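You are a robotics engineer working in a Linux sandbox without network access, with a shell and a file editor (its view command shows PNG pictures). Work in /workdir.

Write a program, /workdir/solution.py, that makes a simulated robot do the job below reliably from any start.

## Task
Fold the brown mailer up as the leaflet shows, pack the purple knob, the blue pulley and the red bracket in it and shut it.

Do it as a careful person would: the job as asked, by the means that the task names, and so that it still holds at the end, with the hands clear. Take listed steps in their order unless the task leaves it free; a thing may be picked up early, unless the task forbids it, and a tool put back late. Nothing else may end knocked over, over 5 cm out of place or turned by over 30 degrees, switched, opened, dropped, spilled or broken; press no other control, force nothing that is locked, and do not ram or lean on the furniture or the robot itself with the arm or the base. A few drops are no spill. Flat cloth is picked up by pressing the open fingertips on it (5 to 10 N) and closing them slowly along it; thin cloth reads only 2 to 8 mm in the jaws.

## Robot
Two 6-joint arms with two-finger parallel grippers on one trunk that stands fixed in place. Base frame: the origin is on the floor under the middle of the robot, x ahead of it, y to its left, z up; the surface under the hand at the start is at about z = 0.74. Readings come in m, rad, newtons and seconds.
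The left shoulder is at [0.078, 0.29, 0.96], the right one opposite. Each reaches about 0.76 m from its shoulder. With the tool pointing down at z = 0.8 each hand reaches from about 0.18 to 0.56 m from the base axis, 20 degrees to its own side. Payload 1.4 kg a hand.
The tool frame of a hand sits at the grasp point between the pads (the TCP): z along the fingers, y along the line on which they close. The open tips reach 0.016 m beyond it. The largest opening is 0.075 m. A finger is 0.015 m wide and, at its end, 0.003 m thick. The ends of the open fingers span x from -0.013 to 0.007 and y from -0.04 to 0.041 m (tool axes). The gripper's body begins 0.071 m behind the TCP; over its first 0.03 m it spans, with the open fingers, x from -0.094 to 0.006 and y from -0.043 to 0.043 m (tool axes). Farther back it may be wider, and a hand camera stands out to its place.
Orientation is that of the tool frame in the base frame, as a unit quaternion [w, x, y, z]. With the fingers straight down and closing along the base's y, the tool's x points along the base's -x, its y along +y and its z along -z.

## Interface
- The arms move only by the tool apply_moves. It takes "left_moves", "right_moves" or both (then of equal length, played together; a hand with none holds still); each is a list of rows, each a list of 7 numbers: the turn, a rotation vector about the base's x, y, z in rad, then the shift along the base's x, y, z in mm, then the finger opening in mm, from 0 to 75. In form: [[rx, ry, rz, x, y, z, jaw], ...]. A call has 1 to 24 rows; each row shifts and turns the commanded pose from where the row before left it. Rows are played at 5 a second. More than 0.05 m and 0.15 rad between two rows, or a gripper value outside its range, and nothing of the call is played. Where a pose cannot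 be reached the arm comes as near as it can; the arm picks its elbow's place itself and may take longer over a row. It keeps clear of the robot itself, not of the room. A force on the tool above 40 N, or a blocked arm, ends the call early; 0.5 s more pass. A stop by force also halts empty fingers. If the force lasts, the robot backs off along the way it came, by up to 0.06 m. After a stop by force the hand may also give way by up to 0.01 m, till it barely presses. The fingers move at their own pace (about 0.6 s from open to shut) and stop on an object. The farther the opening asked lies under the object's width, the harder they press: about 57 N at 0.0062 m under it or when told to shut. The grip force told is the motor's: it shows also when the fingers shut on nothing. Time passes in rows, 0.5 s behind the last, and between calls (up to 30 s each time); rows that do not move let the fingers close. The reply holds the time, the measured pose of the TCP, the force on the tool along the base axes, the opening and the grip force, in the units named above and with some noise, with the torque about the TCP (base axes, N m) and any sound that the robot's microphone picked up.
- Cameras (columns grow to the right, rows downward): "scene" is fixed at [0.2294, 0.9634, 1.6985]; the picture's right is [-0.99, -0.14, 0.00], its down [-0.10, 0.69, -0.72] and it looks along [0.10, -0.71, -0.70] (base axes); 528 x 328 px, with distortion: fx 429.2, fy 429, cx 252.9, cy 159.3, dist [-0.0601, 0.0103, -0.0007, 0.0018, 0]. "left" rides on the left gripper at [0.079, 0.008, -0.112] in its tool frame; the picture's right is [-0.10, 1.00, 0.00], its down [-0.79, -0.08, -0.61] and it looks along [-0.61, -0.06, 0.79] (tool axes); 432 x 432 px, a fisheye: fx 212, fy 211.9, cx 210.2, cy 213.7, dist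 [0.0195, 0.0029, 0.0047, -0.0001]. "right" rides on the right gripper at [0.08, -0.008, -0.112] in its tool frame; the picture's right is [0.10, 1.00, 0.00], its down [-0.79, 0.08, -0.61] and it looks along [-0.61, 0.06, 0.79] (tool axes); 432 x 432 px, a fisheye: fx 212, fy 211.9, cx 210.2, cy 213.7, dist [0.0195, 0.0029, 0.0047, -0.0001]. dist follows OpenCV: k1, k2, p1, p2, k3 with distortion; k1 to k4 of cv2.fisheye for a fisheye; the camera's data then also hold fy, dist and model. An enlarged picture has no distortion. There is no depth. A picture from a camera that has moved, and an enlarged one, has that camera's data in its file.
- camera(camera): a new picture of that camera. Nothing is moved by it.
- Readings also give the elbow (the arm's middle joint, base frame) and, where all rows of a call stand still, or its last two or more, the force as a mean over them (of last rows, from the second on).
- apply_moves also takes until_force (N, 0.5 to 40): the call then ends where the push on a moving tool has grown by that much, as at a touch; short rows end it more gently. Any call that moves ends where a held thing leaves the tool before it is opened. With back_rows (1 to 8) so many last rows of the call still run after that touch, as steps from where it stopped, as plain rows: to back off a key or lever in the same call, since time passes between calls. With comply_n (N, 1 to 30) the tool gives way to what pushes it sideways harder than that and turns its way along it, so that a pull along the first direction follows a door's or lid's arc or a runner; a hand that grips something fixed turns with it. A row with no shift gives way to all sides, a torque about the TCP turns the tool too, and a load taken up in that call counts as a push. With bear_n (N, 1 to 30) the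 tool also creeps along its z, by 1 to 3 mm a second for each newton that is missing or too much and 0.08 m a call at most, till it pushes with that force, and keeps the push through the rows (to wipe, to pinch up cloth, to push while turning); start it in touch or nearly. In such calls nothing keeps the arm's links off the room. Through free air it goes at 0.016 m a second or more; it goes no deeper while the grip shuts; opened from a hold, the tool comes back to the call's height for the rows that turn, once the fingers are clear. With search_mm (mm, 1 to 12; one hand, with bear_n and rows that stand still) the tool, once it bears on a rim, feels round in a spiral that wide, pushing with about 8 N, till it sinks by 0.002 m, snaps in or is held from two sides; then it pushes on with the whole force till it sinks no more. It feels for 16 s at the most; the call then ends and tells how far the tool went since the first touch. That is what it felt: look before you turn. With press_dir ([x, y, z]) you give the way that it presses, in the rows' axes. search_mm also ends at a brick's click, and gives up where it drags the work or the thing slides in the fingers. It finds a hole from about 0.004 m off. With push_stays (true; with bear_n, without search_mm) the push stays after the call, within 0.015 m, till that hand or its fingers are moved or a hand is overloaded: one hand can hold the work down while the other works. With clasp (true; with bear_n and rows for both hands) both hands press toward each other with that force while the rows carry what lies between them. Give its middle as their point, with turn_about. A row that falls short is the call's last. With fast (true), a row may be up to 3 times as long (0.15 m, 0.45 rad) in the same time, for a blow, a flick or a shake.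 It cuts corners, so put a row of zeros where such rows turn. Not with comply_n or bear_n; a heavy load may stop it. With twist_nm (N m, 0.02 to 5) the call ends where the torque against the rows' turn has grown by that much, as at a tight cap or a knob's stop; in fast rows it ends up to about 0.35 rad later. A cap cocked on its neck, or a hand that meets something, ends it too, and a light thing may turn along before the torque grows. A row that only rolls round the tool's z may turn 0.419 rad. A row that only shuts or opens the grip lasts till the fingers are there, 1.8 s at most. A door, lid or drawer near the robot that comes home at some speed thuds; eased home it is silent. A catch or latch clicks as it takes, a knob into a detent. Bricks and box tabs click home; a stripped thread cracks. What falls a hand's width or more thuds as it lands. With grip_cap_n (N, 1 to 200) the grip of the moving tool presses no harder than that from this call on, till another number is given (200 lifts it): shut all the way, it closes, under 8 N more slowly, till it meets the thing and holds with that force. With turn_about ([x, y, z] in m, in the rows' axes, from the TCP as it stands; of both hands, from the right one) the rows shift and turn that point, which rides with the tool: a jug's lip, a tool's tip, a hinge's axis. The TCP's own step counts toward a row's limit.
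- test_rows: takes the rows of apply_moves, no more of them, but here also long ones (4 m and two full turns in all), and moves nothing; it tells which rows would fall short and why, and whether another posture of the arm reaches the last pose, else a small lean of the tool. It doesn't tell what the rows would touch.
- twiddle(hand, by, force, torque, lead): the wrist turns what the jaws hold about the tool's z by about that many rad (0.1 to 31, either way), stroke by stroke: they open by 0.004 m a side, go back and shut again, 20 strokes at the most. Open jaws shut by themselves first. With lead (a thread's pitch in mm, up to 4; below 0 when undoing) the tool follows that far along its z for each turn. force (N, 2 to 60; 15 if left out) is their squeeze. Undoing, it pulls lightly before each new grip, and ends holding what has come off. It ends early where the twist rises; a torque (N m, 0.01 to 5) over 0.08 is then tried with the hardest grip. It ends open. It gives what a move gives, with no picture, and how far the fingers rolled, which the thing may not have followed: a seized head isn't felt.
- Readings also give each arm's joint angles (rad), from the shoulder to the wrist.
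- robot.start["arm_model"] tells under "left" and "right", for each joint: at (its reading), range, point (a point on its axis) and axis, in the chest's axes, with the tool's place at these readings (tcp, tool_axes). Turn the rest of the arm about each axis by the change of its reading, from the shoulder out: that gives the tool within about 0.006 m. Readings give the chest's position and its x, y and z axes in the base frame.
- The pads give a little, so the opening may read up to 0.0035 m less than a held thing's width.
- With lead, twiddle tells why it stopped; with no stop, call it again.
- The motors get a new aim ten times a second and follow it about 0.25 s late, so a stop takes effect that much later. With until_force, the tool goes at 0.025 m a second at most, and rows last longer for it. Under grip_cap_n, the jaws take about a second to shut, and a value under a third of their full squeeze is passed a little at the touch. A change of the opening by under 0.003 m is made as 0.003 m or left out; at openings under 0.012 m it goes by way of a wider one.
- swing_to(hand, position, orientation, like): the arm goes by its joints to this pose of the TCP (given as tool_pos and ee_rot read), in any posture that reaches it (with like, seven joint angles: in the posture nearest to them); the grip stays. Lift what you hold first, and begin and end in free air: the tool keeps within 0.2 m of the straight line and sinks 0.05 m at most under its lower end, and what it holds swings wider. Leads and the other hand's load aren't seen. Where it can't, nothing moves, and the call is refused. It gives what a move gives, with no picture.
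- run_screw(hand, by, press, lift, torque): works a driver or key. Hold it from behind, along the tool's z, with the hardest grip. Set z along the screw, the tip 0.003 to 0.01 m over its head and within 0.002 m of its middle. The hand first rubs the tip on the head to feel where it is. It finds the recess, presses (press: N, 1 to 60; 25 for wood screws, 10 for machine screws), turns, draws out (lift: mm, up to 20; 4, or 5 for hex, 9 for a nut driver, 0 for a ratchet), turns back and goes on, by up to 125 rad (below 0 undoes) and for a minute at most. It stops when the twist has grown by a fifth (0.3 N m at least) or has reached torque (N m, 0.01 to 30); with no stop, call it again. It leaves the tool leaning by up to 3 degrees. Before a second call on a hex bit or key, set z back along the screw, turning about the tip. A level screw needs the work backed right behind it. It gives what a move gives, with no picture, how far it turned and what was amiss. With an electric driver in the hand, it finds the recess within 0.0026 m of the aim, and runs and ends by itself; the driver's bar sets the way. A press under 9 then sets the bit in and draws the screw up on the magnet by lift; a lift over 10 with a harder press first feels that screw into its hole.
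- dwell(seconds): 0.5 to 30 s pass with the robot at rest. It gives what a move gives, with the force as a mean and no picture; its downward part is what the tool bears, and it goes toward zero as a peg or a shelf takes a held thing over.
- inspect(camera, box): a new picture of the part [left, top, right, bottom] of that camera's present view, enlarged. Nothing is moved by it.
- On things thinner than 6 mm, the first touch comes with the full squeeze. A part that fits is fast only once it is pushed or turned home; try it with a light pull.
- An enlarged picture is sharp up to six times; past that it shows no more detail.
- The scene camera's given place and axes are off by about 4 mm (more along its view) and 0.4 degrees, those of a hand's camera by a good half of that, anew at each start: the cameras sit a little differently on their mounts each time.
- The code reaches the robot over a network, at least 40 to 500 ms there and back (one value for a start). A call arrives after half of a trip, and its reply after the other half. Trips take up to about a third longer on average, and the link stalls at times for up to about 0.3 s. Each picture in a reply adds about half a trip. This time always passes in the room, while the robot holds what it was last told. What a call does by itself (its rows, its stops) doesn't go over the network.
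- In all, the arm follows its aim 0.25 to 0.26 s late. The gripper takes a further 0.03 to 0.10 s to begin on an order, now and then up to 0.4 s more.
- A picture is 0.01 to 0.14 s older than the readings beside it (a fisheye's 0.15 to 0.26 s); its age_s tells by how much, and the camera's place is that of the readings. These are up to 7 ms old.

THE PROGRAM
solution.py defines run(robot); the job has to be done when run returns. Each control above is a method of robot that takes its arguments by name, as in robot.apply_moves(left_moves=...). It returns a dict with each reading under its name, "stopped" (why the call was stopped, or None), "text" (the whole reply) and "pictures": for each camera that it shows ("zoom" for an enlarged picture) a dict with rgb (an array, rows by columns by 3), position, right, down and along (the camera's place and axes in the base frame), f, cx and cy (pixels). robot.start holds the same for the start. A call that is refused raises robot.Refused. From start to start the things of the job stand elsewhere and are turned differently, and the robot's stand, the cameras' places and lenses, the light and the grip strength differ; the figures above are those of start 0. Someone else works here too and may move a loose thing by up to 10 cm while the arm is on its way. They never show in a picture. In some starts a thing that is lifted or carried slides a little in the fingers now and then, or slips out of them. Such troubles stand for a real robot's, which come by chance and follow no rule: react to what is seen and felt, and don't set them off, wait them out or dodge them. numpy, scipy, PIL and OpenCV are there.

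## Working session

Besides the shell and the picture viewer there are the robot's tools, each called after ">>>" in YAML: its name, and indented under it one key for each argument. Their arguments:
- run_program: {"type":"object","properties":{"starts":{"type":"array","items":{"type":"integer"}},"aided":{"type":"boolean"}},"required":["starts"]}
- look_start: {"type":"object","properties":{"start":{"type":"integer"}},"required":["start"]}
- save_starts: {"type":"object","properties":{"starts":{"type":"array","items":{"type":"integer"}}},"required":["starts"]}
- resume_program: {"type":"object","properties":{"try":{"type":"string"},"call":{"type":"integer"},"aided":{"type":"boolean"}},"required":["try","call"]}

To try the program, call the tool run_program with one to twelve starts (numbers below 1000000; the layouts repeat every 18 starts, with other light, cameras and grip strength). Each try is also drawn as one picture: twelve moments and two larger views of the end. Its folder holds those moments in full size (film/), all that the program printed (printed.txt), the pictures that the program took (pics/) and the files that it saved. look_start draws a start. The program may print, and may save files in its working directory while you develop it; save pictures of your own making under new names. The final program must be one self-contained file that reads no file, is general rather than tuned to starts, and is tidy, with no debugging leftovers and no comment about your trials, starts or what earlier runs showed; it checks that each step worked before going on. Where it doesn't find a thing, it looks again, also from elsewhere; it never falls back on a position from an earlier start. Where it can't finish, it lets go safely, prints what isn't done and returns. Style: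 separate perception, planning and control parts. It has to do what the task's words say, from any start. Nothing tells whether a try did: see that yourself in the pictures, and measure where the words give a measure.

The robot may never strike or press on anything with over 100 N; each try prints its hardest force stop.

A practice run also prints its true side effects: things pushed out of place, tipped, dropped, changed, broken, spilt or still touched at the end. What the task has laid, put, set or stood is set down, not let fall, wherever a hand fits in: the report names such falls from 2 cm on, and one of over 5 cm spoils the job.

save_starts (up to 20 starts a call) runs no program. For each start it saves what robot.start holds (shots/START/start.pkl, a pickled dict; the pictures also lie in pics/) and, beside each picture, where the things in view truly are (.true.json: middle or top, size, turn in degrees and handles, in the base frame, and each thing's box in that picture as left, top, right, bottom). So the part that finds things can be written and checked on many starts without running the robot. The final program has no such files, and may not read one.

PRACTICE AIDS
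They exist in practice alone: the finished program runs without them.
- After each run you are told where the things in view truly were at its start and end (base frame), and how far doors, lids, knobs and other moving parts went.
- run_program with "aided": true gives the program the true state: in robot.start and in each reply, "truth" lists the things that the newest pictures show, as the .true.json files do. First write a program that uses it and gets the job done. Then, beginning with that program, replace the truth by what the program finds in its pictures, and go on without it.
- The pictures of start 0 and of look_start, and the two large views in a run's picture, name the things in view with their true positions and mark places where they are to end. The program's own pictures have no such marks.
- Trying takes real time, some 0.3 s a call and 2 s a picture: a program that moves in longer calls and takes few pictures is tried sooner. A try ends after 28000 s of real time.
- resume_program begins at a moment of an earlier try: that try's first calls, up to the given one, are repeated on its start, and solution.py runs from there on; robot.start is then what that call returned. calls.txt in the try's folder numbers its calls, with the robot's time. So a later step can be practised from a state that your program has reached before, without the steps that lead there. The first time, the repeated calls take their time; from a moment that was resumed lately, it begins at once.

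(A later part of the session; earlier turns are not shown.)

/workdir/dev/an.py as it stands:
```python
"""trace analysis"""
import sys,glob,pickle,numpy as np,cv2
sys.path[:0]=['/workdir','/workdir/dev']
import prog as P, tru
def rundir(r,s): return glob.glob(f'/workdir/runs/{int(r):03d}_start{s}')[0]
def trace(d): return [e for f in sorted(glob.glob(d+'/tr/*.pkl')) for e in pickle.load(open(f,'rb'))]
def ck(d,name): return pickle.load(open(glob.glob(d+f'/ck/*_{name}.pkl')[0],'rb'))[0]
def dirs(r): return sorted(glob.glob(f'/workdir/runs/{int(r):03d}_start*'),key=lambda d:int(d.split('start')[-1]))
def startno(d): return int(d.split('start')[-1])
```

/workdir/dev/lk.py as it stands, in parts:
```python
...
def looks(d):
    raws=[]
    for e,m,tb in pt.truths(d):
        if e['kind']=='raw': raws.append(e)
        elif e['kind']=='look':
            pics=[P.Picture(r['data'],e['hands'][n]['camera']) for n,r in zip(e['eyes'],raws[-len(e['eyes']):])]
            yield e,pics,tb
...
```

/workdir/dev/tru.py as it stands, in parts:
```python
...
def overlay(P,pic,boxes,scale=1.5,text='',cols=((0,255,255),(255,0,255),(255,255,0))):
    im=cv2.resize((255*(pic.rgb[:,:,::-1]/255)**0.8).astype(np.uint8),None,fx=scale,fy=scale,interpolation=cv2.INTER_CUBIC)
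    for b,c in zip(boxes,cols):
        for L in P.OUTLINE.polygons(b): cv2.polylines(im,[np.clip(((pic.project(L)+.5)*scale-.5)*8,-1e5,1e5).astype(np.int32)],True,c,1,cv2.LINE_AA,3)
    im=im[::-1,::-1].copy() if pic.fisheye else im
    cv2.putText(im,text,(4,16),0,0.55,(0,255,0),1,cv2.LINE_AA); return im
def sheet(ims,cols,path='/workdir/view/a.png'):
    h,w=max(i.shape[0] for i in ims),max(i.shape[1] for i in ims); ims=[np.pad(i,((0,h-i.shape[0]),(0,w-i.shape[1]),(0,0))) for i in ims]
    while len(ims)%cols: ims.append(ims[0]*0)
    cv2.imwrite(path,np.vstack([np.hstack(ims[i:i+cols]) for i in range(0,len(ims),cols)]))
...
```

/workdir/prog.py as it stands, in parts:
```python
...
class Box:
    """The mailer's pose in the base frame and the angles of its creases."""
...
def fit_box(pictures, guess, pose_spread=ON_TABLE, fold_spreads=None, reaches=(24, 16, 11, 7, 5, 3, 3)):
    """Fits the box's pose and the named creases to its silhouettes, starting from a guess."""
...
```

```bash
cd /workdir && cat src/2_models.py
```

```text
# ======================================================================================
# Models: the mailer, the parts, the hand and the arm
# ======================================================================================

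CARD = 2.8
BACK_U, LID_U, TUCK_U = 61.5, 119.0, 238.6
WALL_V, WING_V, INNER_V = 95.0, 87.0, 163.0
WALL_HEIGHT = 61.0

Panel = namedtuple("Panel", "parent hinge axis outline")


def make_panels():
    """The blank's panels as they lie flat. Those on the right end in '_r'."""
    notch = [(-120 + 10.5 * sind(a), 10.5 * cosd(a)) for a in range(0, 181, 30)]
    corner = [(269 + 22 * sind(a), -60.7 - 22 * cosd(a)) for a in np.linspace(0, 90, 5)]
    tuck = [(TUCK_U, -82.7)] + corner
    ear = [(64.8, 95), (117.3, 95), (115.3, 127.8), (101.7, 152.5), (68.7, 152.5), (64.8, 148.5)]
    inner = [(58.7, 163), (56, 219), (44, 219), (42, 222.3), (22.7, 222.3), (21, 219)]
    wing = [(122, 87.3), (231.7, 87.3), (215, 136), (172.7, 136), (157.7, 128.5), (144.3, 120),
            (134.3, 112), (127.7, 103.5), (123.7, 95)]
    middle = {
        "floor": (None, (0, 0), (0, 0), [(-61.5, -98.2), (61.5, -98.2), (61.5, 98.2), (-61.5, 98.2)]),
        "front": ("floor", (-BACK_U, 0), (0, 1),
                  [(-61.5, -95.3), (-61.5, 95.3), (-120, 95.3)] + notch + [(-120, -95.3)]),
        "back": ("floor", (BACK_U, 0), (0, -1), [(61.5, -95.3), (119.2, -95.3), (119.2, 95.3), (61.5, 95.3)]),
        "lid": ("back", (LID_U, 0), (0, -1), [(119.2, -87.3), (238.6, -87.3), (238.6, 87.3), (119.2, 87.3)]),
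        "tuck": ("lid", (TUCK_U, 0), (0, -1), tuck + [(u, -v) for u, v in tuck[::-1]]),
    }
    left = {
        "back_ear": ("back", WALL_V, ear),
        "front_ear": ("front", WALL_V, [(-u - 0.3, v) for u, v in ear[::-1]]),
        "outer": ("floor", 98.3, [(-61.5, 98.2), (61.5, 98.2), (63, 103.5), (63, 156.4), (-63, 156.4), (-63, 103.5)]),
        "top": ("outer", 156.4, [(-58.7, 156.4), (58.7, 156.4), (58.7, 163), (-58.7, 163)]),
        "inner": ("top", INNER_V, inner + [(-u, v) for u, v in inner[::-1]]),
        "wing": ("lid", WING_V, wing),
    }
    table = dict(middle)
    for name, (parent, v, outline) in left.items():
        table[name] = (parent, (0, v), (1, 0), outline)
        table[name + "_r"] = (parent if parent in middle else parent + "_r", (0, -v), (-1, 0),
                              [(u, -w) for u, w in outline[::-1]])
    return {name: Panel(parent, np.array([*hinge, CARD / 2]), np.array([*axis, 0.0]), np.array(outline, float))
            for name, (parent, hinge, axis, outline) in table.items()}


PANELS = make_panels()


def panel_pose(name, folds):
    """Where a panel's flat coordinates lie in the box frame when the creases have these angles."""
    panel = PANELS[name]
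    if panel.parent is None:
        return np.eye(4)
    return panel_pose(panel.parent, folds) @ turn_about(panel.hinge, panel.axis, folds.get(name, 0))


def lineage(name):
    """The creases that move a panel."""
    return [] if PANELS[name].parent is None else [name] + lineage(PANELS[name].parent)


@dataclass
class Box:
    """The mailer's pose in the base frame and the angles of its creases."""
    pose: np.ndarray
    folds: dict = field(default_factory=dict)

    def __getitem__(self, crease):
        return self.folds.get(crease, 0.0)

    def panel(self, name):
        return self.pose @ panel_pose(name, self.folds)

    def folded(self, **angles):
        return Box(self.pose, {**self.folds, **angles})

    def placed(self, pose):
        return Box(pose, self.folds)


def prism(outline, low, high):
    return np.array([(x, y, z) for x, y in outline for z in (low, high)], float)


def disc(radius, low, high):
    return prism([(radius * cosd(a), radius * sind(a)) for a in range(0, 360, 20)], low, high)


# hues: the part's range on a circle of 180; hull: its corners as it lies on the table;
# grip_yaws: the tool's turns about the part at which the jaws hold it well (None: any);
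# widths: what the jaws may read on it; slot: its place in the box.
Part = namedtuple("Part", "name hues hull grip_yaws widths slot")
PART_HEIGHT, PART_RADIUS = 20.0, 30.0
PARTS = (
    Part("purple knob", (119, 148), np.vstack([disc(22, 0, 10), disc(9, 10, 20)]), None, (12, 49), (7, 0)),
    Part("blue pulley", (99, 118), disc(21, 0, 20), None, (30, 46), (-16, -39)),
    Part("red bracket", (168, 186), prism([(-31, -15), (31, -15), (0, 16)], 0, 20), (0, 180), (20, 46), (-14, 39)),
)

TIP = 16.0
TOOL_DOWN = np.diag([-1.0, 1.0, -1.0])


def make_finger():
    """Points on the faces of one finger in tool axes; y = 0 is its pad."""
    stations = [-41, -30, -20, -10, 0, 8, 16]
    depths = np.arange(16, -41, -2.0)
    backs = np.interp(depths, stations, [-70, -52, -42, -32, -23, -15, -7])
    thicknesses = np.interp(depths, stations, [22, 18, 13, 9, 5.5, 4, 2.5])
    return np.array([(x, y, z) for z, back, thickness in zip(depths, backs, thicknesses)
                     for x in np.linspace(back, 5, 6) for y in (0, thickness)])


FINGER = make_finger()


def finger_points(jaw, finger=0):
    """Points of the finger on the tool's +y side (1), its -y side (-1) or of both (0)."""
    points = FINGER + [0, jaw / 2, 0]
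    return np.concatenate([points * [1, side, 1] for side in ((finger,) if finger else (1, -1))])


def hand_points(jaw):
    """Points on the fingers, the gripper's body, the wrist and the camera in tool axes."""
    half = max(46, 36 + jaw / 2)
    body = prism(itertools.product((-96, -60, -26, 8), (-half, 0, half)), -96, -61)
    wrist = np.vstack([disc(32, low, low + 35)[::3] for low in (-145, -200)]) + [-44, 0, 0]
    camera = prism(itertools.product((66, 98), (-24, 24)), -138, -100)
    return np.vstack([finger_points(jaw)[::7], body, wrist, camera])


class Kinematics:
    """The six working joints of one arm, as its readings give them."""

    JOINTS = [0, 1, 3, 4, 5, 6]
    STRAIGHTEST_ELBOW = np.radians(26)

    def __init__(self, model, chest):
        self.reference = np.array(model["at"])[self.JOINTS]
        self.limits = np.array(model["range"])[self.JOINTS]
        self.limits[2, 0] = self.STRAIGHTEST_ELBOW
        self.points = 1000 * np.array(model["point"])[self.JOINTS] + chest
        self.axes = unit(np.array(model["axis"])[self.JOINTS])
        self.tool = make_pose(nearest_rotation(np.array(model["tool_axes"]).T), 1000 * np.array(model["tcp"]) + chest)

    def chain(self, joints):
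        """The tool's pose, a point on each joint's axis and the axes."""
        turn, place = np.eye(3), np.zeros(3)
        points, axes = np.empty((6, 3)), np.empty((6, 3))
        for i, angle in enumerate(joints - self.reference):
            points[i], axes[i] = turn @ self.points[i] + place, turn @ self.axes[i]
            turn = turn @ rotation(self.axes[i] * angle)
            place = points[i] - turn @ self.points[i]
        return make_pose(turn, place) @ self.tool, points, axes

    def forward(self, joints):
        return self.chain(joints)[0]

    def tip_jacobian(self, joints):
        tool, points, axes = self.chain(joints)
        return np.cross(axes, transform(tool, [0, 0, TIP]) - points).T

    def solve(self, goal, joints, limits=None):
        """The joints nearest to a pose, and by how many mm and degrees they miss it.

        At a joint's limit the fingertip keeps its place and the turn gives way.
        """
        low, high = (self.limits if limits is None else limits).T
        joints = np.clip(joints, low, high)
        weights = np.array([1, 1, 1, 25, 25, 25.0])
        for _ in range(40):
            tool, points, axes = self.chain(joints)
            tip = transform(tool, [0, 0, TIP])
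            jacobian = np.hstack([np.cross(axes, tip - points), axes]).T * weights[:, None]
            error = np.r_[transform(goal, [0, 0, TIP]) - tip, turn_between(tool, goal)] * weights
            free = np.ones(6, bool)
            for _ in range(3):
                step, columns = np.zeros(6), jacobian[:, free]
                step[free] = np.linalg.solve(columns.T @ columns + 2 * np.eye(free.sum()), columns.T @ error)
                blocked = ((joints <= low) & (step < 0)) | ((joints >= high) & (step > 0))
                if not blocked.any():
                    break
                free &= ~blocked
            size = np.abs(step).max()
            if size < 2e-5:
                break
            joints = np.clip(joints + step * min(1, 0.25 / size), low, high)
        return joints, np.linalg.norm(error[:3]), np.degrees(np.linalg.norm(error[3:]) / 25)


class Arm:
    """Maps joint readings to where the tool and its camera truly are.

    The errors are joint offsets, a small motion of the shoulder and one of the camera on its
    mount; they are fitted to sightings of the camera's true pose. The wrist sags under gravity.
    """

    ERROR_SPREAD = np.array([0.3, 0.3, 0.4, 4, 4, 4, 20, 20, 20, 0.6, 0.6, 1.5, 2, 2, 4, 0.3, 0.3, 0.4])
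    SAG_PER_NM = np.radians([0, 0.05, 0.05, 0.6, 1.4, 0])
    LINK_MASSES = np.array([1.4, 1.0, 0.45, 0.4, 0.75])
    LIMIT_MARGIN = np.radians([3, 3, 7, 3, 3, 3])
    OFFSET_DOUBT = np.radians([0, 0, 0, 2, 2, 2])

    def __init__(self, kinematics, given_mount):
        self.kinematics = kinematics
        self.given_mount = given_mount
        self.sightings = []
        self._set_errors(np.zeros(18))

    def _set_errors(self, errors):
        shoulder = shift(*self.kinematics.points[0])
        self.errors = errors
        self.base = shoulder @ small_motion(errors[6:12]) @ inverse(shoulder)
        self.mount = self.given_mount @ small_motion(errors[12:])

    def _sag(self, joints):
        tool, points, axes = self.kinematics.chain(joints)
        centres = np.vstack([(points[1:4] + points[2:5]) / 2, points[4], transform(tool, [-40, 0, -110])])
        levers = centres[None] - points[:, None]
        torques = (levers[..., 0] * axes[:, None, 1] - levers[..., 1] * axes[:, None, 0]) * self.LINK_MASSES * 9.81e-3
        return self.SAG_PER_NM * np.triu(torques, -1).sum(1)

    def _offsets(self, joints):
        return np.radians(self.errors[:6]) + self._sag(joints)

    def tool(self, joints):
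        return self.base @ self.kinematics.forward(joints + self._offsets(joints))

    def camera(self, joints):
        return self.tool(joints) @ self.mount

    def solve(self, goal, joints):
        """The readings at which the tool truly has this pose, and the miss in mm and degrees.

        A joint's range binds its reading and its true angle alike.
        """
        for _ in range(2):
            offsets = self._offsets(joints)
            limits = self.kinematics.limits + np.c_[np.maximum(offsets, self.OFFSET_DOUBT) + self.LIMIT_MARGIN,
                                                    np.minimum(offsets, -self.OFFSET_DOUBT) - self.LIMIT_MARGIN]
            true_joints, miss, lean = self.kinematics.solve(inverse(self.base) @ goal, joints + offsets, limits)
            joints = true_joints - offsets
        return joints, miss, lean

    def learn(self, joints, camera_pose):
        """Adds a sighting and fits the errors anew; returns each sighting's remaining miss in mm."""
        self.sightings.append((joints + self._sag(joints), camera_pose))
        return self._fit()

    def forget_worst(self):
        del self.sightings[self._fit().argmax()]
        return self._fit()

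    def _fit(self):
        def residuals(errors):
            self._set_errors(errors)
            misses = []
            for sagged, seen in self.sightings:
                tool, true = self.base @ self.kinematics.forward(sagged + np.radians(errors[:6])), seen @ inverse(self.mount)
                misses.append(np.r_[true[:3, 3] - tool[:3, 3], np.degrees(turn_between(tool, true)) / 0.2])
            return np.r_[np.ravel(misses), errors / self.ERROR_SPREAD]

        best = least_squares(residuals, self.errors, x_scale=self.ERROR_SPREAD, loss="soft_l1", f_scale=2)
        self._set_errors(best.x)
        return np.linalg.norm(best.fun[:-18].reshape(-1, 6), axis=1)
```

```bash
cd /workdir && cat src/3_perception.py; cat dev/har.py
```

```text
# ======================================================================================
# Perception
# ======================================================================================

CARD_COLOUR = np.array([1.22, 1.0, 0.73])
PLAINLY_MORE = 8


def ramp(values, zero, one):
    return np.clip((values - zero) / (one - zero), 0, 1)


def given_pose(data):
    """A camera's pose as the picture's data state it."""
    axes = np.stack([data["right"], data["down"], data["along"]], 1)
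    return make_pose(nearest_rotation(axes), 1000 * np.array(data["position"]))


def balanced(rgb):
    """Takes the camera's colour cast out, by the card that is in view; glare stays as it is."""
    hue, saturation, value = cv2.split(cv2.cvtColor(rgb, cv2.COLOR_RGB2HSV))
    card = rgb[(np.abs(hue - 33) < 10) & (saturation > 0.2) & (value > 90) & (value < 245)]
    if len(card) < 1500:
        return rgb
    gains = np.clip(CARD_COLOUR / np.median(card / card[:, 1:2], 0), 0.88, 1.13)
    return np.float32(rgb * (1 + (gains - 1) * ramp(value, 252, 235)[..., None]))


class Picture:
    """One camera picture with its lens, its pose and what its colours show."""

    def __init__(self, data, pose=None):
        self.pose = given_pose(data) if pose is None else pose
        self.focal = np.array([data["f"], data["fy"]])
        self.centre = np.array([data["cx"], data["cy"]])
        self.distortion = np.array(data["dist"], float)
        self.fisheye = data["model"] == "fisheye"
        self.rgb = balanced(cv2.GaussianBlur(data["rgb"].astype(np.float32), (0, 0), 0.7))
        hue, self.saturation, self.value = cv2.split(cv2.cvtColor(self.rgb, cv2.COLOR_RGB2HSV))
        self.hue = hue / 2
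        glaring_card = self.coloured(10, 33, 0.13) * ramp(self.value, 240, 252)
        self.card = np.maximum(self.coloured(7, 26, 0.24) * ramp(self.value, 28, 40), glaring_card)
        self.mat = self.coloured(38, 92, 0.14) * ramp(self.value, 18, 28)
        pale = ramp(self.saturation, 0.22, 0.17) * ramp(self.value, 115, 135) * (1 - glaring_card)
        self.background = np.maximum(self.mat, pale)
        self.evidence = cv2.resize(self.card - self.background, None, fx=0.25, fy=0.25, interpolation=cv2.INTER_AREA)

    def coloured(self, low, high, saturation):
        away = np.abs((self.hue - (low + high) / 2 + 90) % 180 - 90) - (high - low) / 2
        return ramp(away, 2, -2) * ramp(self.saturation, saturation - 0.03, saturation + 0.03)

    def _pixels(self, seen):
        k = self.distortion
        if self.fisheye:
            radius = np.maximum(np.hypot(seen[..., 0], seen[..., 1]), 1e-9)
            angle = np.arctan2(radius, seen[..., 2])
            square = np.minimum(angle, 1.5) ** 2
            bent = angle * (1 + square * (k[0] + square * (k[1] + square * (k[2] + square * k[3]))))
            return seen[..., :2] * (bent / radius)[..., None] * self.focal + self.centre
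        x, y = np.moveaxis(seen[..., :2] / np.maximum(seen[..., 2:], 1e-6), -1, 0)
        square = x * x + y * y
        gain = 1 + square * (k[0] + square * (k[1] + square * k[4]))
        bent = [x * gain + 2 * k[2] * x * y + k[3] * (square + 2 * x * x),
                y * gain + 2 * k[3] * x * y + k[2] * (square + 2 * y * y)]
        return np.stack(bent, -1) * self.focal + self.centre

    def project(self, points):
        return self._pixels(transform(inverse(self.pose), points))

    def on_plane(self, pixel, height):
        """The point at this height that a pixel shows, or None if the pixel looks above it."""
        plain = guess = (np.asarray(pixel, float) - self.centre) / self.focal
        for _ in range(6):
            angle = max(np.linalg.norm(guess), 1e-9)
            ray = np.r_[guess * np.sin(angle) / angle, np.cos(angle)] if self.fisheye else np.r_[guess, 1]
            guess = guess + plain - (self._pixels(ray) - self.centre) / self.focal
        ray = self.pose[:3, :3] @ ray
        return self.pose[:3, 3] + ray * (height - self.pose[2, 3]) / ray[2] if ray[2] < -0.1 else None

    @staticmethod
    def sample(image, pixels):
        return cv2.remap(image, pixels.astype(np.float32), None, cv2.INTER_LINEAR, borderMode=cv2.BORDER_CONSTANT)

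    def cover(self, loops, scale=1.0):
        """The mask of the pixels that these polygons cover."""
        mask = np.zeros([int(round(size * scale)) for size in self.hue.shape], np.uint8)
        pixels = np.clip((self.project(np.concatenate(loops)) + 0.5) * scale - 0.5, -2000, 2000)
        for polygon in np.split(np.int32(pixels * 8), np.cumsum([len(loop) for loop in loops])[:-1]):
            cv2.fillPoly(mask, [polygon], 1, shift=3)
        return mask

    def blobs(self, part):
        """The convex hulls of the patches that have a part's colour."""
        mask = np.uint8(self.coloured(*part.hues, 0.3) * ramp(self.value, 28, 40) > 0.5)
        mask = cv2.erode(mask, cv2.getStructuringElement(cv2.MORPH_CROSS, (3, 3)))
        contours, _ = cv2.findContours(mask, cv2.RETR_EXTERNAL, cv2.CHAIN_APPROX_SIMPLE)
        hulls = [cv2.convexHull(contour).reshape(-1, 2).astype(np.float32) for contour in contours]
        return [hull for hull in hulls if cv2.contourArea(hull) > 15]


class Outline:
    """Points along the edges of the mailer's panels, for matching it with pictures."""

    def __init__(self, spacing=7, loop_spacing=30):
        points, normals, owners, self.loops = [], [], [], {}
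        for index, (name, panel) in enumerate(PANELS.items()):
            loop = []
            for start, end in zip(panel.outline, np.roll(panel.outline, -1, 0)):
                length, along = np.linalg.norm(end - start), unit(end - start)
                loop += list(np.linspace(start, end, int(length / loop_spacing) + 2)[:-1])
                count = int(round((length - 3) / spacing)) if length > 8 else 0
                for distance in 1.5 + (length - 3) * (np.arange(count) + 0.5) / max(count, 1):
                    points.append([*(start + along * distance), CARD / 2])
                    normals.append([along[1], -along[0], 0])
                    owners.append(index)
            self.loops[name] = np.c_[loop, np.full(len(loop), CARD / 2)]
        self.points, self.normals, self.owners = np.array(points), np.array(normals), np.array(owners)

    def polygons(self, box):
        return [transform(box.panel(name), loop) for name, loop in self.loops.items()]

    def edges(self, box):
        """The points, their outward directions and their panels' normals in the base frame."""
        frames = np.array([box.panel(name) for name in PANELS])[self.owners]
        turned = [np.einsum("nij,nj->ni", frames[:, :3, :3], local) for local in (self.points, self.normals)]
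        return turned[0] + frames[:, :3, 3], turned[1], frames[:, :3, 2]


OUTLINE = Outline()

# Spreads of a box's pose: shifts along, then turns about the base's x, y and z.
ON_TABLE = (12, 12, 1, 0.6, 0.6, 5)
SLIGHTLY_RAISED = (15, 15, 5, 3, 4, 6)
IN_THE_AIR = (20, 20, 15, 8, 8, 8)
UNCALIBRATED = (80, 80, 60, 10, 10, 15)

Sighting = namedtuple("Sighting", "box hits agreement")


def match_edges(picture, box, reach):
    """Looks across the box's silhouette for the border between card and background.

    Returns the points' indices, their places, the pixels found, the directions of search and
    for how many other points the picture plainly shows no border.
    """
    points, outward, faces = OUTLINE.edges(box)
    pixels = picture.project(points)
    along = unit(picture.project(points + np.cross(faces, outward)) - pixels)
    across = np.stack([along[:, 1], -along[:, 0]], 1)
    across *= np.sign(np.sum(across * (picture.project(points + outward) - pixels), 1))[:, None]
    outer_face = np.sign(np.sum(across * (picture.project(points + faces) - pixels), 1))
    points = points + faces * outer_face[:, None] * CARD / 2
    pixels = picture.project(points)

    def strip(image, offsets, chosen=slice(None)):
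        return picture.sample(image, pixels[chosen, None] + across[chosen, None] * offsets[None, :, None])

    in_view = np.all((pixels > 4) & (pixels < np.array(picture.hue.shape[::-1]) - 5), 1)
    rim = np.flatnonzero(in_view & ~strip(picture.cover(OUTLINE.polygons(box)), np.array([2.5, 4.5, 7])).any(1))
    if not len(rim):
        return rim, points[rim], pixels[rim], across[rim], 0
    margin = 16
    offsets = np.arange(-2 * reach - margin, 2 * reach + margin + 1) / 2
    card, background, rgb = (strip(image, offsets, rim) for image in (picture.card, picture.background, picture.rgb))

    def window(profile, first, last):
        return np.stack([profile[:, margin + k:profile.shape[1] - margin + k] for k in range(first, last + 1)])

    contrast = np.linalg.norm(window(rgb, 2, 2)[0] - window(rgb, -2, -2)[0], axis=-1)
    inside = (window(card, -16, -3).max(0) > 0.6) & (window(background, -9, -4).mean(0) < 0.35)
    outside = window(background, 4, 9).mean(0) > 0.55
    offsets = offsets[margin:-margin]
    merit = contrast * inside * outside * np.exp(-0.5 * (offsets / reach) ** 2)
    best, rows = np.clip(merit.argmax(1), 1, len(offsets) - 2), np.arange(len(rim))
    before, peak, after = (contrast[rows, best + k] for k in (-1, 0, 1))
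    offset = offsets[best] + 0.5 * np.clip(0.5 * (before - after) / np.minimum(before - 2 * peak + after, -1e-6), -1, 1)
    hit = merit[rows, best] > 6
    plain = np.maximum(card.mean(1), background.mean(1)) > 0.85
    chosen = rim[hit]
    return chosen, points[chosen], pixels[chosen] + across[chosen] * offset[hit, None], across[chosen], np.sum(plain & ~hit)


def fit_box(pictures, guess, pose_spread=ON_TABLE, fold_spreads=None, reaches=(24, 16, 11, 7, 5, 3, 3)):
    """Fits the box's pose and the named creases to its silhouettes, starting from a guess."""
    fold_spreads = fold_spreads or {}
    spreads = np.r_[pose_spread, list(fold_spreads.values())]
    moves = {crease: np.array([crease in lineage(name) for name in PANELS]) for crease in fold_spreads}
    change, box, hits, misses = np.zeros(len(spreads)), guess, 0, 0
    for reach in reaches:
        rows, errors, misses = [np.zeros((0, len(spreads)))], [np.zeros(0)], 0
        for picture in pictures:
            chosen, points, found, across, missed = match_edges(picture, box, reach)
            pixels = picture.project(points)
            slope = np.stack([np.sum(across * (picture.project(points + step) - pixels), 1) for step in np.eye(3)], 1)
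            columns = [slope, np.radians(np.cross(points - box.pose[:3, 3], slope))]
            for crease, moved in moves.items():
                frame, panel = box.panel(crease), PANELS[crease]
                swing = np.cross(frame[:3, :3] @ panel.axis, points - transform(frame, panel.hinge))
                columns.append(np.radians(np.sum(swing * slope, 1) * moved[OUTLINE.owners[chosen]])[:, None])
            rows.append(np.hstack(columns))
            errors.append(np.sum(across * (found - pixels), 1))
            misses += missed
        rows, errors, step = np.vstack(rows), np.concatenate(errors), np.zeros(len(spreads))
        noise = 1.5 + 0.5 * reach
        for round_ in range(4):
            weights = 1 / (1 + ((errors - rows @ step) / ((0.25 if round_ else 1) * reach)) ** 2) / noise ** 2
            step = np.linalg.solve(rows.T @ (rows * weights[:, None]) + np.diag(spreads ** -2.0),
                                   rows.T @ (weights * errors) - change / spreads ** 2)
        change = change + step
        pose = make_pose(rotation(np.radians(step[3:6])) @ box.pose[:3, :3], box.pose[:3, 3] + step[:3])
        box = Box(pose, {**box.folds, **{crease: box[crease] + angle for crease, angle in zip(moves, step[6:])}})
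        hits = np.sum(np.abs(errors - rows @ step) < 2)
        misses += len(errors) - hits
    return Sighting(box, int(hits), hits / max(hits + misses, 1))


def card_score(pictures, polygons):
    """How much more card than background these polygons cover, in blocks of 4 by 4 pixels."""
    return sum(float(np.sum(picture.evidence * picture.cover(polygons, 0.25))) for picture in pictures)


def search_box(pictures, guess, spans, steps):
    """Tries a grid of shifts and turns on the table; returns the box that covers the most card."""
    polygons = OUTLINE.polygons(guess)
    grids = [np.arange(-(span // step), span // step + 1) * step for span, step in zip(spans, steps)]
    motions = [shift(x, y) @ turn_about(guess.pose[:3, 3], (0, 0, 1), yaw) for x, y, yaw in itertools.product(*grids)]
    best = max(motions, key=lambda motion: card_score(pictures, [transform(motion, loop) for loop in polygons]))
    return guess.placed(best @ guess.pose)


def convincing(sighting, hits=45):
    return sighting.hits >= hits and sighting.agreement >= 0.62


def scan_folds(pictures, box, creases):
    """Swings one crease after another through its range, and keeps the angles that plainly cover more card."""
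    def score(option):
        return card_score(pictures, OUTLINE.polygons(option))

    for _ in range(3):
        before = box
        for crease in creases:
            best = max((box.folded(**{crease: angle}) for angle in range(-40 if "ear" in crease else 0, 151, 10)), key=score)
            if score(best) > score(box) + PLAINLY_MORE * len(pictures):
                box = best
        if box is before:
            break
    return box


def refit_box(pictures, guess, pose_spread, creases, unsure):
    """Fits the box round a guess from several starts; on the table, the unsure creases may have any angle."""
    fold_spreads = {crease: 12 if crease in unsure else 5 for crease in creases}
    free = unsure if pose_spread == ON_TABLE else []

    def best(starts):
        return max((fit_box(pictures, start, pose_spread, fold_spreads) for start in starts),
                   key=lambda sighting: sighting.hits * sighting.agreement)

    steps = [sign * spread * axis for spread, axis in zip(pose_spread, np.eye(3)) if spread > 5 for sign in (1, -1)]
    starts = [guess] + [guess.placed(shift(*step) @ guess.pose) for step in steps]
    starts += [guess.folded(**{crease: guess[crease] + angle}) for crease in unsure for angle in (12, -12)]
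    sighting = best(starts + [scan_folds(pictures, guess, free)])
    for _ in range(2):
        if not convincing(sighting):
            guess = scan_folds(pictures, search_box(pictures, guess, (120, 120, 30), (20, 20, 10)), free)
            sighting = best([sighting.box, guess])
    scanned = scan_folds(pictures, sighting.box, free)
    return sighting if scanned is sighting.box else best([scanned])


def part_overlap(picture, blobs, part, pose):
    """How well a part at this pose matches a patch of its colour, from 0 to 1."""
    model = cv2.convexHull(picture.project(transform(pose, part.hull)).astype(np.float32)).reshape(-1, 2)
    area = cv2.contourArea(model)
    shared = [(cv2.intersectConvexConvex(model, blob)[0], cv2.contourArea(blob)) for blob in blobs]
    return max([common / (area + own - common) for common, own in shared if 0 < common <= area * 1.01], default=0.0)


def find_part(pictures, part, near=None, within=1e9):
    """The pose of a part that lies at table height and its best match in one picture; or None, 0."""
    views = [(picture, picture.blobs(part)) for picture in pictures]
    yaws = (0,) if part.grip_yaws is None else range(0, 360, 40)

    def overlaps(guess):
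        return np.array([part_overlap(picture, blobs, part, on_table(*guess)) for picture, blobs in views])

    def cost(guess):
        return -np.sum(overlaps(guess) ** 2)

    places = [picture.on_plane(blob.mean(0), TABLE + PART_HEIGHT / 2) for picture, blobs in views for blob in blobs]
    places = [place[:2] for place in places if place is not None and 120 < place[0] < 720 and abs(place[1]) < 720]
    places = [place for place in places if near is None or np.linalg.norm(place - near[:2]) < within]
    if not places:
        return None, 0.0
    place = min(places, key=lambda spot: cost((*spot, 0)))
    fits = []
    for yaw in yaws:
        first = np.r_[place, yaw]
        simplex = np.vstack([first, first + np.diag([6, 6, 15])])
        fits.append(minimize(cost, first, method="Nelder-Mead", options={"initial_simplex": simplex, "xatol": 0.3, "fatol": 1e-3}))
    best = min(fits, key=lambda fit: fit.fun).x
    return on_table(*best), overlaps(best).max()


class TableMap:
    """A marked area of the table."""

    CELL = 10.0
    ORIGIN = np.array([100.0, -800.0])
    CELLS = ORIGIN + CELL * np.stack(np.meshgrid(np.arange(75), np.arange(161), indexing="ij"), -1)

    def __init__(self):
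        self.marked = np.zeros(self.CELLS.shape[:2], bool)

    def mark_bare_mat(self, picture):
        points = np.concatenate([self.CELLS, np.full((*self.marked.shape, 1), TABLE)], -1)
        steep = unit(picture.pose[:3, 3] - points)[..., 2] > 0.3
        self.marked |= steep & (picture.sample(picture.mat, picture.project(points)) > 0.7)

    def mark_hull(self, points, grow=0):
        cells = np.int32(np.round((np.asarray(points)[:, :2] - self.ORIGIN) / self.CELL))
        mask = cv2.fillConvexPoly(np.zeros(self.marked.shape, np.uint8), cv2.convexHull(cells[:, ::-1].copy()), 1)
        self.marked |= cv2.dilate(mask, np.ones((2 * grow + 1, 2 * grow + 1), np.uint8)) > 0

    def depth(self, points):
        """How far each point lies inside the marked area; negative outside it."""
        area = cv2.morphologyEx(np.uint8(self.marked), cv2.MORPH_CLOSE, np.ones((3, 3), np.uint8))
        distance = cv2.distanceTransform(area, cv2.DIST_L2, 5) - cv2.distanceTransform(1 - area, cv2.DIST_L2, 5)
        index = np.round((np.asarray(points)[..., :2] - self.ORIGIN) / self.CELL).astype(int)
        index = np.clip(index, 0, np.array(area.shape) - 1)
        return self.CELL * (distance - np.sign(distance) / 2)[index[..., 0], index[..., 1]]


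"""dev harness: runs prog.py's Job with a trace and checkpoints"""
import sys,os,pickle,time,traceback,numpy as np
sys.path[:0]=['/workdir','/workdir/dev']
import prog as P
TRACE=[]; S=dict(calls=0,t=0,chunk=0,truth=None,reply=None)
class Spy:
    def __init__(s,robot): s._r=robot; s.start=robot.start; s.Refused=robot.Refused
    def __getattr__(s,name):
        f=getattr(s._r,name)
        def call(**kw):
            S['calls']+=1; n=S['calls']
            if n<=S.get('upto',0):
                name0,kw0,r=pickle.load(open(f"{S['from']}/rec/{n:04d}.pkl",'rb'))
                assert name0==name,(n,name0,name)
                for k in kw:
                    if k.endswith('_moves') and name=='apply_moves' and (np.shape(kw[k])!=np.shape(kw0.get(k)) or np.abs(np.subtract(kw[k],kw0[k])).max()>0.3): print('replay differs at',n,where())
                kw=kw0
                if isinstance(r,str): record(n,name,kw,r); raise s.Refused(r)
            else:
                try: r=f(**kw)
                except s.Refused as e: record(n,name,kw,str(e)); note(name,'REFUSED',e); raise
            record(n,name,kw,r)
            if 't' in r: S['t']=r['t']; S['reply']=r
            if 'truth' in r: S['truth']=r['truth']
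            if name=='camera': TRACE.append(dict(kind='raw',call=S['calls'],camera=kw['camera'],data=r['pictures'][kw['camera']],truth=r.get('truth')))
            if name!='camera' and (r.get('stopped') or r.get('heard') or 'fall short' in r['text']):
                note(name,'stop',r.get('stopped'),'heard',r.get('heard'),r['text'][:400] if name=='test_rows' else '')
            return r
        return call
def record(n,name,kw,r):
    os.makedirs('rec',exist_ok=True)
    pickle.dump((name,kw,r if name=='camera' or isinstance(r,str) else {k:v for k,v in r.items() if k!='pictures'}),open(f'rec/{n:04d}.pkl','wb'))
def where():
    f=sys._getframe(2)
    while f.f_code.co_name in('move','bend','release','look_out','look','_look','_move'): f=f.f_back
    return f'{f.f_code.co_name}:{f.f_lineno}'
def note(*a): TRACE.append(dict(kind='note',call=S['calls'],t=S['t'],text=' '.join(map(str,a))))
def snap(kind,tag,b,**kw):
    r=S['reply'] or {}
    TRACE.append(dict(kind=kind,tag=tag,call=S['calls'],t=S['t'],cpu=time.process_time(),box=(b.box.pose,dict(b.box.folds)),parts=dict(b.parts),truth=S['truth'],
        hands={h.name:dict(tool=h.tool(),aim=h.aim.pose,jaw=h.aim.jaw,push=h.aim.push,width=h.width,hold=h.hold and h.hold.thing,joints=h.joints,camera=h.arm.camera(h.joints),force=r.get(h.name+'_wrist_force')) for h in b.hands},**kw))
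_move0,_look0=P.Bench.move,P.Bench.look
def _move(b,aims,*a,**k):
    tag=where()
    try: _move0(b,aims,*a,**k)
    finally: snap('move',tag,b,moved=[h.name for h in aims])
def _look(b,hands,*a,**k):
    tag=where(); guess=(b.box.pose,dict(b.box.folds))
    try: return _look0(b,hands,*a,**k)
    finally: snap('look',tag,b,guess=guess,eyes=[h.name for h in hands],fit=S.pop('fit',None))
_refit0=P.refit_box
def _refit(*a,**k):
    s=_refit0(*a,**k); S['fit']=(s.hits,s.agreement,a[2],{k:12 if k in a[4] else 5 for k in a[3]}); return s
P.Bench.move,P.Bench.look,P.refit_box=_move,_look,_refit
def flush():
    if TRACE: os.makedirs('tr',exist_ok=True); pickle.dump(TRACE,open(f"tr/{S['calls']:04d}.pkl",'wb')); TRACE.clear()
def checkpoint(job,name):
    d=job.bench.driver; r=d.robot; d.robot=None; os.makedirs('ck',exist_ok=True)
    pickle.dump((job,S['calls']),open(f"ck/{S['calls']:04d}_{name}.pkl",'wb')); d.robot=r; flush()
def go(robot,ck=None,until=None,fix=None,attempts=None,at=None):
    """at=(RUN,START,CALL): replay from the last checkpoint before CALL with recorded replies, then go on live"""
    spy=Spy(robot)
    import glob,shutil
    if at:
        d=glob.glob(f'/workdir/runs/{at[0]:03d}_*start{at[1]}')[0]; S['from']=d; S['upto']=at[2]
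        c=max(x for x in glob.glob(d+'/ck/*.pkl') if int(os.path.basename(x)[:4])<=at[2]); ck=c[len('/workdir/runs/'):]
        os.makedirs('ck',exist_ok=True); shutil.copy(c,'ck/')
    if ck:
        job,S['calls']=pickle.load(open(glob.glob(f'/workdir/runs/{ck}*')[0],'rb')); job.bench.driver.robot=spy
        if fix: fix(job)
    else: job=P.Job(spy)
    if attempts: P.Job.ATTEMPTS=attempts
    attempt0,recover0=P.Job.attempt,P.Job.recover
    class Halt(Exception): pass
    def attempt(self,name,step):
        ok=attempt0(self,name,step); note('STEP',name,ok); snap('step',name,self.bench)
        if ok:
            self.done+=1; checkpoint(self,step.__name__); self.done-=1
        if step.__name__==until: raise Halt
        return ok
    def recover(self):
        note('SETBACK',repr(sys.exc_info()[1])); flush(); return recover0(self)
    P.Job.attempt,P.Job.recover=attempt,recover
    try: job.run()
    except Halt: pass
    except Exception: note('CRASH',traceback.format_exc()); print(traceback.format_exc()[-500:])
    finally: flush(); print('t',S['t'],'calls',S['calls'],'cpu',round(time.process_time()))
```

```bash
cd /workdir && cat dev/pt.py | head -60; python3 dev/pt.py 66 4 60 130 | cut -c1-220 | head -60
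```

```text
"""print a trace: pt.py RUN START [from_call] [to_call] [creases,comma]"""
import sys,numpy as np
sys.path.insert(0,'/workdir/dev')
import an,tru; P=an.P
SHORT={'front':'F','back':'B','lid':'L','tuck':'T','wing':'w','wing_r':'wR','outer':'o','outer_r':'oR','top':'t','top_r':'tR','inner':'i','inner_r':'iR','front_ear':'fe','front_ear_r':'feR','back_ear':'be','back_ear_r':'beR'}
def truths(d,tr=None):
    """yield (entry, merged truth, true box)"""
    merged={}
    for e in (tr or an.trace(d)):
        tb=None
        if e.get('truth'):
            fresh={t['name']:t for t in e['truth']}; merged={**merged,**fresh}
            if e['kind']!='raw' and 'brown mailer' in merged:
                try: tb=tru.true_box(P,merged,fresh)
                except Exception as x: tb=None
        yield e,merged,tb
def show(d,a=0,b=9999,only=None):
    last={}
    for e,m,tb in truths(d):
        if not a<=e['call']<=b: continue
        if e['kind']=='note': print('   #',e['call'],e['text'][:230]); continue
        if e['kind']=='raw': continue
        bel=P.Box(*e['box']); s=f"{e['call']} {e['t']:.0f}s {'LOOK ' if e['kind']=='look' else ''}{e['tag']}"
        if tb is not None:
            s+=f" T({tb.pose[0,3]:.0f},{tb.pose[1,3]:.0f},{P.heading(tb.pose):.0f}) d[{tru.fmt(tru.diff(P,tb,bel))}]"
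            for k in SHORT:
                v=tb[k]
                if (only and SHORT[k] in only) or abs(v-last.get(k,0))>2.5 or (e['kind']=='look' and abs(v-bel[k])>5):
                    s+=f" {SHORT[k]}{v:.0f}"+(f"/{bel[k]:.0f}" if abs(v-bel[k])>3 else ''); last[k]=v
        if e['kind']=='look' and e['fit']: s+=f" fit {e['fit'][0]} {e['fit'][1]:.2f}"
        if e['kind']=='move':
            for n,h in e['hands'].items():
                if n in e['moved'] or h['hold']:
                    er=P.transform(h['tool'],[0,0,16])-P.transform(h['aim'],[0,0,16]); rot=np.degrees(np.linalg.norm(P.turn_between(h['tool'],h['aim'])))
                    s+=f" |{n[0].upper()} e{tru.fmt(bel.pose[:3,:3].T@er)} r{rot:.0f} w{h['width']:.1f}"
        print(s)
if __name__=='__main__':
    A=sys.argv; show(an.rundir(A[1],A[2]),int(A[3]) if len(A)>3 else 0,int(A[4]) if len(A)>4 else 9999,A[5].split(',') if len(A)>5 else None)
61 67s put_aside:1981 T(320,-10,19) d[-1,9,0,0,0,-1] |R e-2,1,0 r0 w36.5
63 69s set_down:1961 T(320,-10,19) d[-1,9,0,0,0,-1] |R e-6,3,-1 r1 w36.5
65 72s set_down:1965 T(320,-10,19) d[-1,9,0,0,0,-1] |R e1,1,2 r0 w45.6
   # 66 STEP making room True
66 72s making room T(320,-10,19) d[-1,9,0,0,0,-1]
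68 76s pry_wing:1525 T(320,-10,19) d[-1,9,0,0,0,0] |L e-3,0,-2 r0 w0.0 |R e-3,1,-6 r0 w45.6
70 76s LOOK pry_wing:1527 T(320,-10,19) d[-1,9,0,0,0,0] fit 132 0.62
   # 70 SETBACK Setback('the mailer is not to be made out')
72 79s withdraw:1390 T(320,-10,19) d[-1,9,0,0,0,0] |L e3,0,1 r0 w30.0 |R e-2,-2,-5 r1 w57.8
74 82s recover:2214 T(320,-10,19) d[-1,9,0,0,0,0] |L e0,1,0 r0 w30.0 |R e-9,2,-10 r2 w57.8
77 83s LOOK recover:2214 T(320,-10,19) d[0,8,0,0,0,0] fit 304 1.00
79 87s pry_wing:1525 T(320,-10,19) d[0,8,0,0,0,0] |L e0,0,-1 r0 w0.0 |R e-6,0,-8 r1 w46.7
81 87s LOOK pry_wing:1527 T(320,-10,19) d[0,8,0,0,0,0] fit 126 0.61
   # 81 SETBACK Setback('the mailer is not to be made out')
83 90s withdraw:1390 T(320,-10,19) d[0,8,0,0,0,0] |L e0,1,2 r0 w30.2 |R e-1,-2,-3 r1 w58.3
85 93s recover:2214 T(320,-10,19) d[0,8,0,0,0,0] |L e0,1,-1 r0 w30.2 |R e-9,0,-10 r2 w58.3
88 94s LOOK recover:2214 T(320,-10,19) d[0,8,0,0,0,0] fit 313 1.00
   # 88 STEP folding the back wall False
88 94s folding the back wall T(320,-10,19) d[0,8,0,0,0,0]
```

```bash
cd /workdir && python3 dev/pt.py 66 15 50 160 | cut -c1-220 | head -70; cat dev/lk.py; cat dev/relook.py
```

```text
50 53s pick:1937 T(252,252,18) d[2,-12,0,0,0,0] |L e-2,-2,-1 r0 w64.0
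53 57s grip:1953 T(252,252,18) d[2,-12,0,0,0,0] |L e-2,2,-1 r0 w40.3
57 68s put_aside:1981 T(252,252,18) d[2,-12,0,0,0,0] |L e0,0,-2 r1 w40.3
59 71s set_down:1961 T(252,252,18) d[2,-12,0,0,0,0] |L e-6,-2,-2 r1 w40.6
61 74s set_down:1965 T(252,252,18) d[2,-12,0,0,0,0] |L e1,-1,0 r0 w49.5
64 77s pick:1937 T(252,252,18) d[1,-12,0,0,0,0] |R e-1,-1,-1 r0 w64.4
67 81s grip:1953 T(252,252,18) d[1,-12,0,0,0,0] |R e-2,-1,-1 r0 w36.6
69 90s put_aside:1981 T(252,252,18) d[2,-12,0,0,0,0] |R e-2,-1,1 r0 w36.6
71 92s set_down:1961 T(252,252,18) d[2,-12,0,0,0,0] |R e-1,0,-3 r0 w36.6
73 95s set_down:1965 T(252,252,18) d[2,-12,0,0,0,0] |R e0,-1,2 r0 w45.5
   # 74 STEP making room True
74 95s making room T(252,252,18) d[2,-12,0,0,0,0]
76 100s pry_wing:1525 T(252,252,18) d[2,-12,0,0,0,0] |L e0,0,1 r0 w0.0 |R e-2,1,3 r19 w45.5
78 100s LOOK pry_wing:1527 T(252,252,18) d[3,-13,0,0,0,0] fit 175 0.82
80 103s pry_wing:1536 T(252,252,18) d[3,-12,0,0,0,0] |L e-4,2,-3 r1 w0.0 |R e-3,-2,2 r15 w45.5
82 108s pry_wing:1541 T(253,252,18) d[4,-13,0,0,0,0] wR3/17 |L e-3,3,-3 r1 w0.0 |R e0,-1,-1 r16 w45.5
86 114s pry_wing:1544 T(253,252,18) d[4,-13,0,0,0,0] wR35 |R e0,-2,2 r0 w2.0
90 121s bring_to_place:1559 T(254,253,18) d[5,-12,0,0,0,0] |L e-6,2,-1 r1 w0.0 |R e1,-1,3 r0 w2.0
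   # 92 apply_moves stop stopped in row 16 (left hand): the force on the tool passed its limit at 40 N (the readings are from after the stop); the commanded pose is now the measured one heard None 
92 125s bring_to_place:1562 T(252,254,15) d[4,-10,1,0,-1,-3] B68/0 L14/0 wR17/35 |R e0,0,0 r0 w2.0
   # 92 SETBACK Setback('stopped in row 16 (left hand): the force on the tool passed its limit at 40 N (the readings are from after the stop); the commanded pose is now the measured one')
94 127s withdraw:1390 T(247,254,15) d[-1,-9,1,0,-1,-3] |L e-3,3,-1 r1 w30.0
96 130s withdraw:1390 T(181,265,4) d[-60,22,0,0,0,-14] B29/0 L4/0 |R e1,2,-1 r2 w30.4
98 132s recover:2214 T(181,265,4) d[-61,22,0,0,0,-14] |L e11,5,-7 r43 w30.0 |R e1,3,0 r2 w30.4
102 134s LOOK recover:2214 T(181,265,4) d[7,-10,0,0,0,0] fit 194 0.89
104 141s pinch_raised_wing:1552 T(179,266,4) d[5,-9,1,-1,0,-1] |R e1,1,2 r0 w2.0
106 145s bring_to_place:1559 T(182,263,2) d[8,-13,18,0,17,-2] B24/31 L23/0 wR21/16 o4/0 |L e2,-4,3 r2 w0.0 |R e7,-6,-21 r5 w2.0
108 149s bring_to_place:1562 T(157,279,-19) d[-16,5,17,3,16,-23] B19/86 L83/6 T-4/0 wR-6/10 oR3 |R e-6,-30,-53 r12 w2.3
111 160s bring_to_place:1564 T(167,280,-13) d[-6,5,19,3,17,-17] L54/5 T-1 wR12/20 |R e-25,-30,-48 r12 w2.0
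113 162s bring_to_place:1565 T(215,323,-25) d[45,45,7,0,-3,-29] L34/5 wR-2/20 o1 |L e1,1,1 r0 w0.0 |R e-9,-11,-20 r3 w2.0
117 169s bring_to_place:1569 T(458,179,-33) d[63,59,23,0,-4,-33] wR-6/20 |L e0,0,-1 r0 w0.0 |R e-2,-1,-4 r1 w2.0
118 169s LOOK bring_to_place:1571 T(458,179,-33) d[7,2,15,3,-1,0] B21/47 L32/3 wR-6/19 fit 97 0.78
120 172s bring_to_place:1569 T(428,154,-16) d[33,34,38,2,1,-16] L40/3 wR-12/19 beR12/0 |L e0,0,-1 r0 w0.0 |R e-2,2,-1 r11 w2.0
121 172s LOOK bring_to_place:1571 T(429,155,-16) d[-1,-10,31,-1,8,0] B21/47 L40/3 wR-13/19 beR12/0 fit 66 0.62
123 176s bring_to_place:1569 T(424,146,-14) d[29,26,29,2,-6,-14] beR6/0 |L e0,0,-1 r0 w0.0 |R e-6,1,5 r25 w2.0
124 176s LOOK bring_to_place:1571 T(424,146,-14) d[7,4,21,4,0,-1] B21/50 L38/5 wR-15/19 beR6/0 fit 80 0.65
   # 124 SETBACK Setback('the mailer does not follow the hand')
126 178s withdraw:1390 T(423,145,-14) d[5,4,29,3,-6,0] |L e0,0,-2 r0 w30.0
128 180s withdraw:1390 T(407,168,-15) d[-16,22,0,0,0,-1] B28/50 wR-1/19 beR1 |R e1,-2,-2 r34 w30.4
130 183s recover:2214 T(407,167,-15) d[-16,22,1,0,0,-1] oR0 |L e0,0,0 r0 w30.0 |R e-1,-2,-2 r0 w30.4
132 183s LOOK recover:2214 T(407,167,-15) d[10,-8,1,0,0,0] wR-1/7 fit 273 0.96
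   # 132 STEP folding the back wall False
132 183s folding the back wall T(407,167,-15) d[10,-8,1,0,0,0]
"""overlay of looks: lk.py RUN:START:CALL ... (yellow = belief, magenta = truth put in the belief's frame)"""
import sys; sys.path.insert(0,'/workdir/dev')
import an,tru,pt,numpy as np; P=an.P
def looks(d):
    raws=[]
    for e,m,tb in pt.truths(d):
        if e['kind']=='raw': raws.append(e)
        elif e['kind']=='look':
            pics=[P.Picture(r['data'],e['hands'][n]['camera']) for n,r in zip(e['eyes'],raws[-len(e['eyes']):])]
            yield e,pics,tb
if __name__=='__main__':
    ims=[]
    for a in sys.argv[1:]:
        r,s,c=map(int,a.split(':'))
        for e,pics,tb in looks(an.rundir(r,s)):
            if e['call']==c:
                bel=P.Box(*e['box'])
                for p in pics: ims.append(tru.overlay(P,p,[bel],2,a)[400:864,150:750])
    tru.sheet(ims,min(len(ims),3))
"""refit recorded looks with the present code: relook.py RUN:START ... ; prints those that miss a crease by >T"""
import sys,os,time; sys.path.insert(0,'/workdir/dev')
import an,tru,pt,lk,numpy as np; P=an.P
from multiprocessing import Pool
T=float(os.environ.get('T',12))
def one(a):
    r,s=map(int,a.split(':')); out=[]; n=0; t0=time.time()
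    for e,pics,tb in lk.looks(an.rundir(r,s)):
        if not e['fit'] or tb is None: continue
        g=P.Box(*e['guess']); sp,fs=e['fit'][2:]; n+=1
        if sp==P.ON_TABLE: g=g.placed(P.laid_flat(g.pose))
        cr=[k for k in P.PANELS if k in fs]; un=[k for k in cr if fs[k]>5 or os.environ.get('ALL')]
        S=P.refit_box(pics,g,sp,cr,un); old=P.Box(*e['box'])
        bad=[f"{pt.SHORT[k]} true{tb[k]:.0f} new{S.box[k]:.0f} old{old[k]:.0f}" for k in cr if max(abs(tb[k]-S.box[k]),abs(tb[k]-old[k]))>T]
        if bad or not P.convincing(S): out.append(f"{a}:{e['call']} {e['tag']} d[{tru.fmt(tru.diff(P,tb,S.box))}] {S.hits} {S.agreement:.2f} "+'; '.join(bad))
    return out,n,time.time()-t0
if __name__=='__main__':
    R=Pool(2).map(one,sys.argv[1:])
    for o,n,t in R:
        for l in o: print(l)
    print('looks',sum(r[1] for r in R),'s/look',sum(r[2] for r in R)/sum(r[1] for r in R))
```

```bash
cd /workdir && cat dev/tru.py | head -60; cat > /tmp/l4.py <<'E'
import sys; sys.path.insert(0,'/workdir/dev')
import an,tru,pt,lk,numpy as np,cv2; P=an.P
ims=[]
for e,pics,tb in lk.looks(an.rundir(66,4)):
    if e['call']==70:
        bel=P.Box(*e['box'])
        for p in pics:
            s=P.fit_box([p],bel); print(s.hits,s.agreement)
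            ims.append(tru.overlay(P,p,[bel],2,'4'))
tru.sheet(ims,2)
E
python3 /tmp/l4.py
```

```text
"""truth helpers for the new program"""
import numpy as np, cv2, sys
from scipy.optimize import least_squares
np.set_printoptions(precision=1,suppress=True,linewidth=200)
NAMES={'front':'front wall','back':'back wall','lid':'lid','tuck':'tuck flap'}; PIV={'front':(-61.5,0),'back':(61.5,0),'lid':(119,0),'tuck':(238.6,0)}
for n,w,s in (('','left',1),('_r','right',-1)):
    NAMES.update({'back_ear'+n:w+' back ear','front_ear'+n:w+' front ear','outer'+n:w+' outer wall','top'+n:w+' wall top','inner'+n:w+' inner wall','wing'+n:w+' lid wing'})
    PIV.update({'back_ear'+n:(91,95*s),'front_ear'+n:(-91.3,95*s),'outer'+n:(0,98.3*s),'top'+n:(0,156.4*s),'inner'+n:(0,163*s),'wing'+n:(177,87*s)})
def flat_box(P,t): return P.on_table(1000*t['centre'][0],1000*t['centre'][1],(t['yaw']+180)%180-90)
def true_box(P,truth,fresh):
    T={k:truth['brown mailer '+v] for k,v in NAMES.items() if 'brown mailer '+v in fresh}
    A={k:truth['brown mailer '+v]['now'] for k,v in NAMES.items() if 'brown mailer '+v in truth}; free=[k for k in ('front','back','lid') if k not in T]
    m=truth['brown mailer']; B0=flat_box(P,m)
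    def un(x): return P.Box(B0@P.make_pose(P.rotation(x[3:6]/200),x[:3]),{**A,**{k:A.get(k,0)+x[6+i] for i,k in enumerate(free)}})
    def res(x):
        b=un(x); r=[P.transform(b.pose,[0,0,1.4])-1000*np.array(m['centre'])] if 'brown mailer' in fresh else []
        for k,t in T.items():
            F=b.panel(k); r.append(P.transform(F,[*PIV[k],1.4])-1000*np.array(t['pivot'])); r.append(60*(F[:3,:3]@P.PANELS[k].axis-t['axis']))
        return np.r_[np.ravel(r),x[6:]*0.02,x[:6]*0.002]
    return un(least_squares(res,np.zeros(6+len(free)),method='lm' if len(T)>2 else 'trf').x)
def diff(P,a,b):
    """a relative to b, in b's frame"""
    D=P.inverse(b.pose)@a.pose; return np.r_[D[:3,3],np.degrees(P.rotation_vector(D))]
def fmt(v): return ','.join(f'{x:.0f}' for x in v).replace('-0','0')
def overlay(P,pic,boxes,scale=1.5,text='',cols=((0,255,255),(255,0,255),(255,255,0))):
    im=cv2.resize((255*(pic.rgb[:,:,::-1]/255)**0.8).astype(np.uint8),None,fx=scale,fy=scale,interpolation=cv2.INTER_CUBIC)
    for b,c in zip(boxes,cols):
        for L in P.OUTLINE.polygons(b): cv2.polylines(im,[np.clip(((pic.project(L)+.5)*scale-.5)*8,-1e5,1e5).astype(np.int32)],True,c,1,cv2.LINE_AA,3)
    im=im[::-1,::-1].copy() if pic.fisheye else im
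    cv2.putText(im,text,(4,16),0,0.55,(0,255,0),1,cv2.LINE_AA); return im
def sheet(ims,cols,path='/workdir/view/a.png'):
    h,w=max(i.shape[0] for i in ims),max(i.shape[1] for i in ims); ims=[np.pad(i,((0,h-i.shape[0]),(0,w-i.shape[1]),(0,0))) for i in ims]
    while len(ims)%cols: ims.append(ims[0]*0)
    cv2.imwrite(path,np.vstack([np.hstack(ims[i:i+cols]) for i in range(0,len(ims),cols)]))
def start_truth(s):
    import json
    return {t['name']:t for c in ['scene','left','right'] for t in json.load(open(f'/workdir/shots/{s}/pics/000_{c}.true.json'))['things']}
126 0.9921259842519685
24 0.3333333333333333
```

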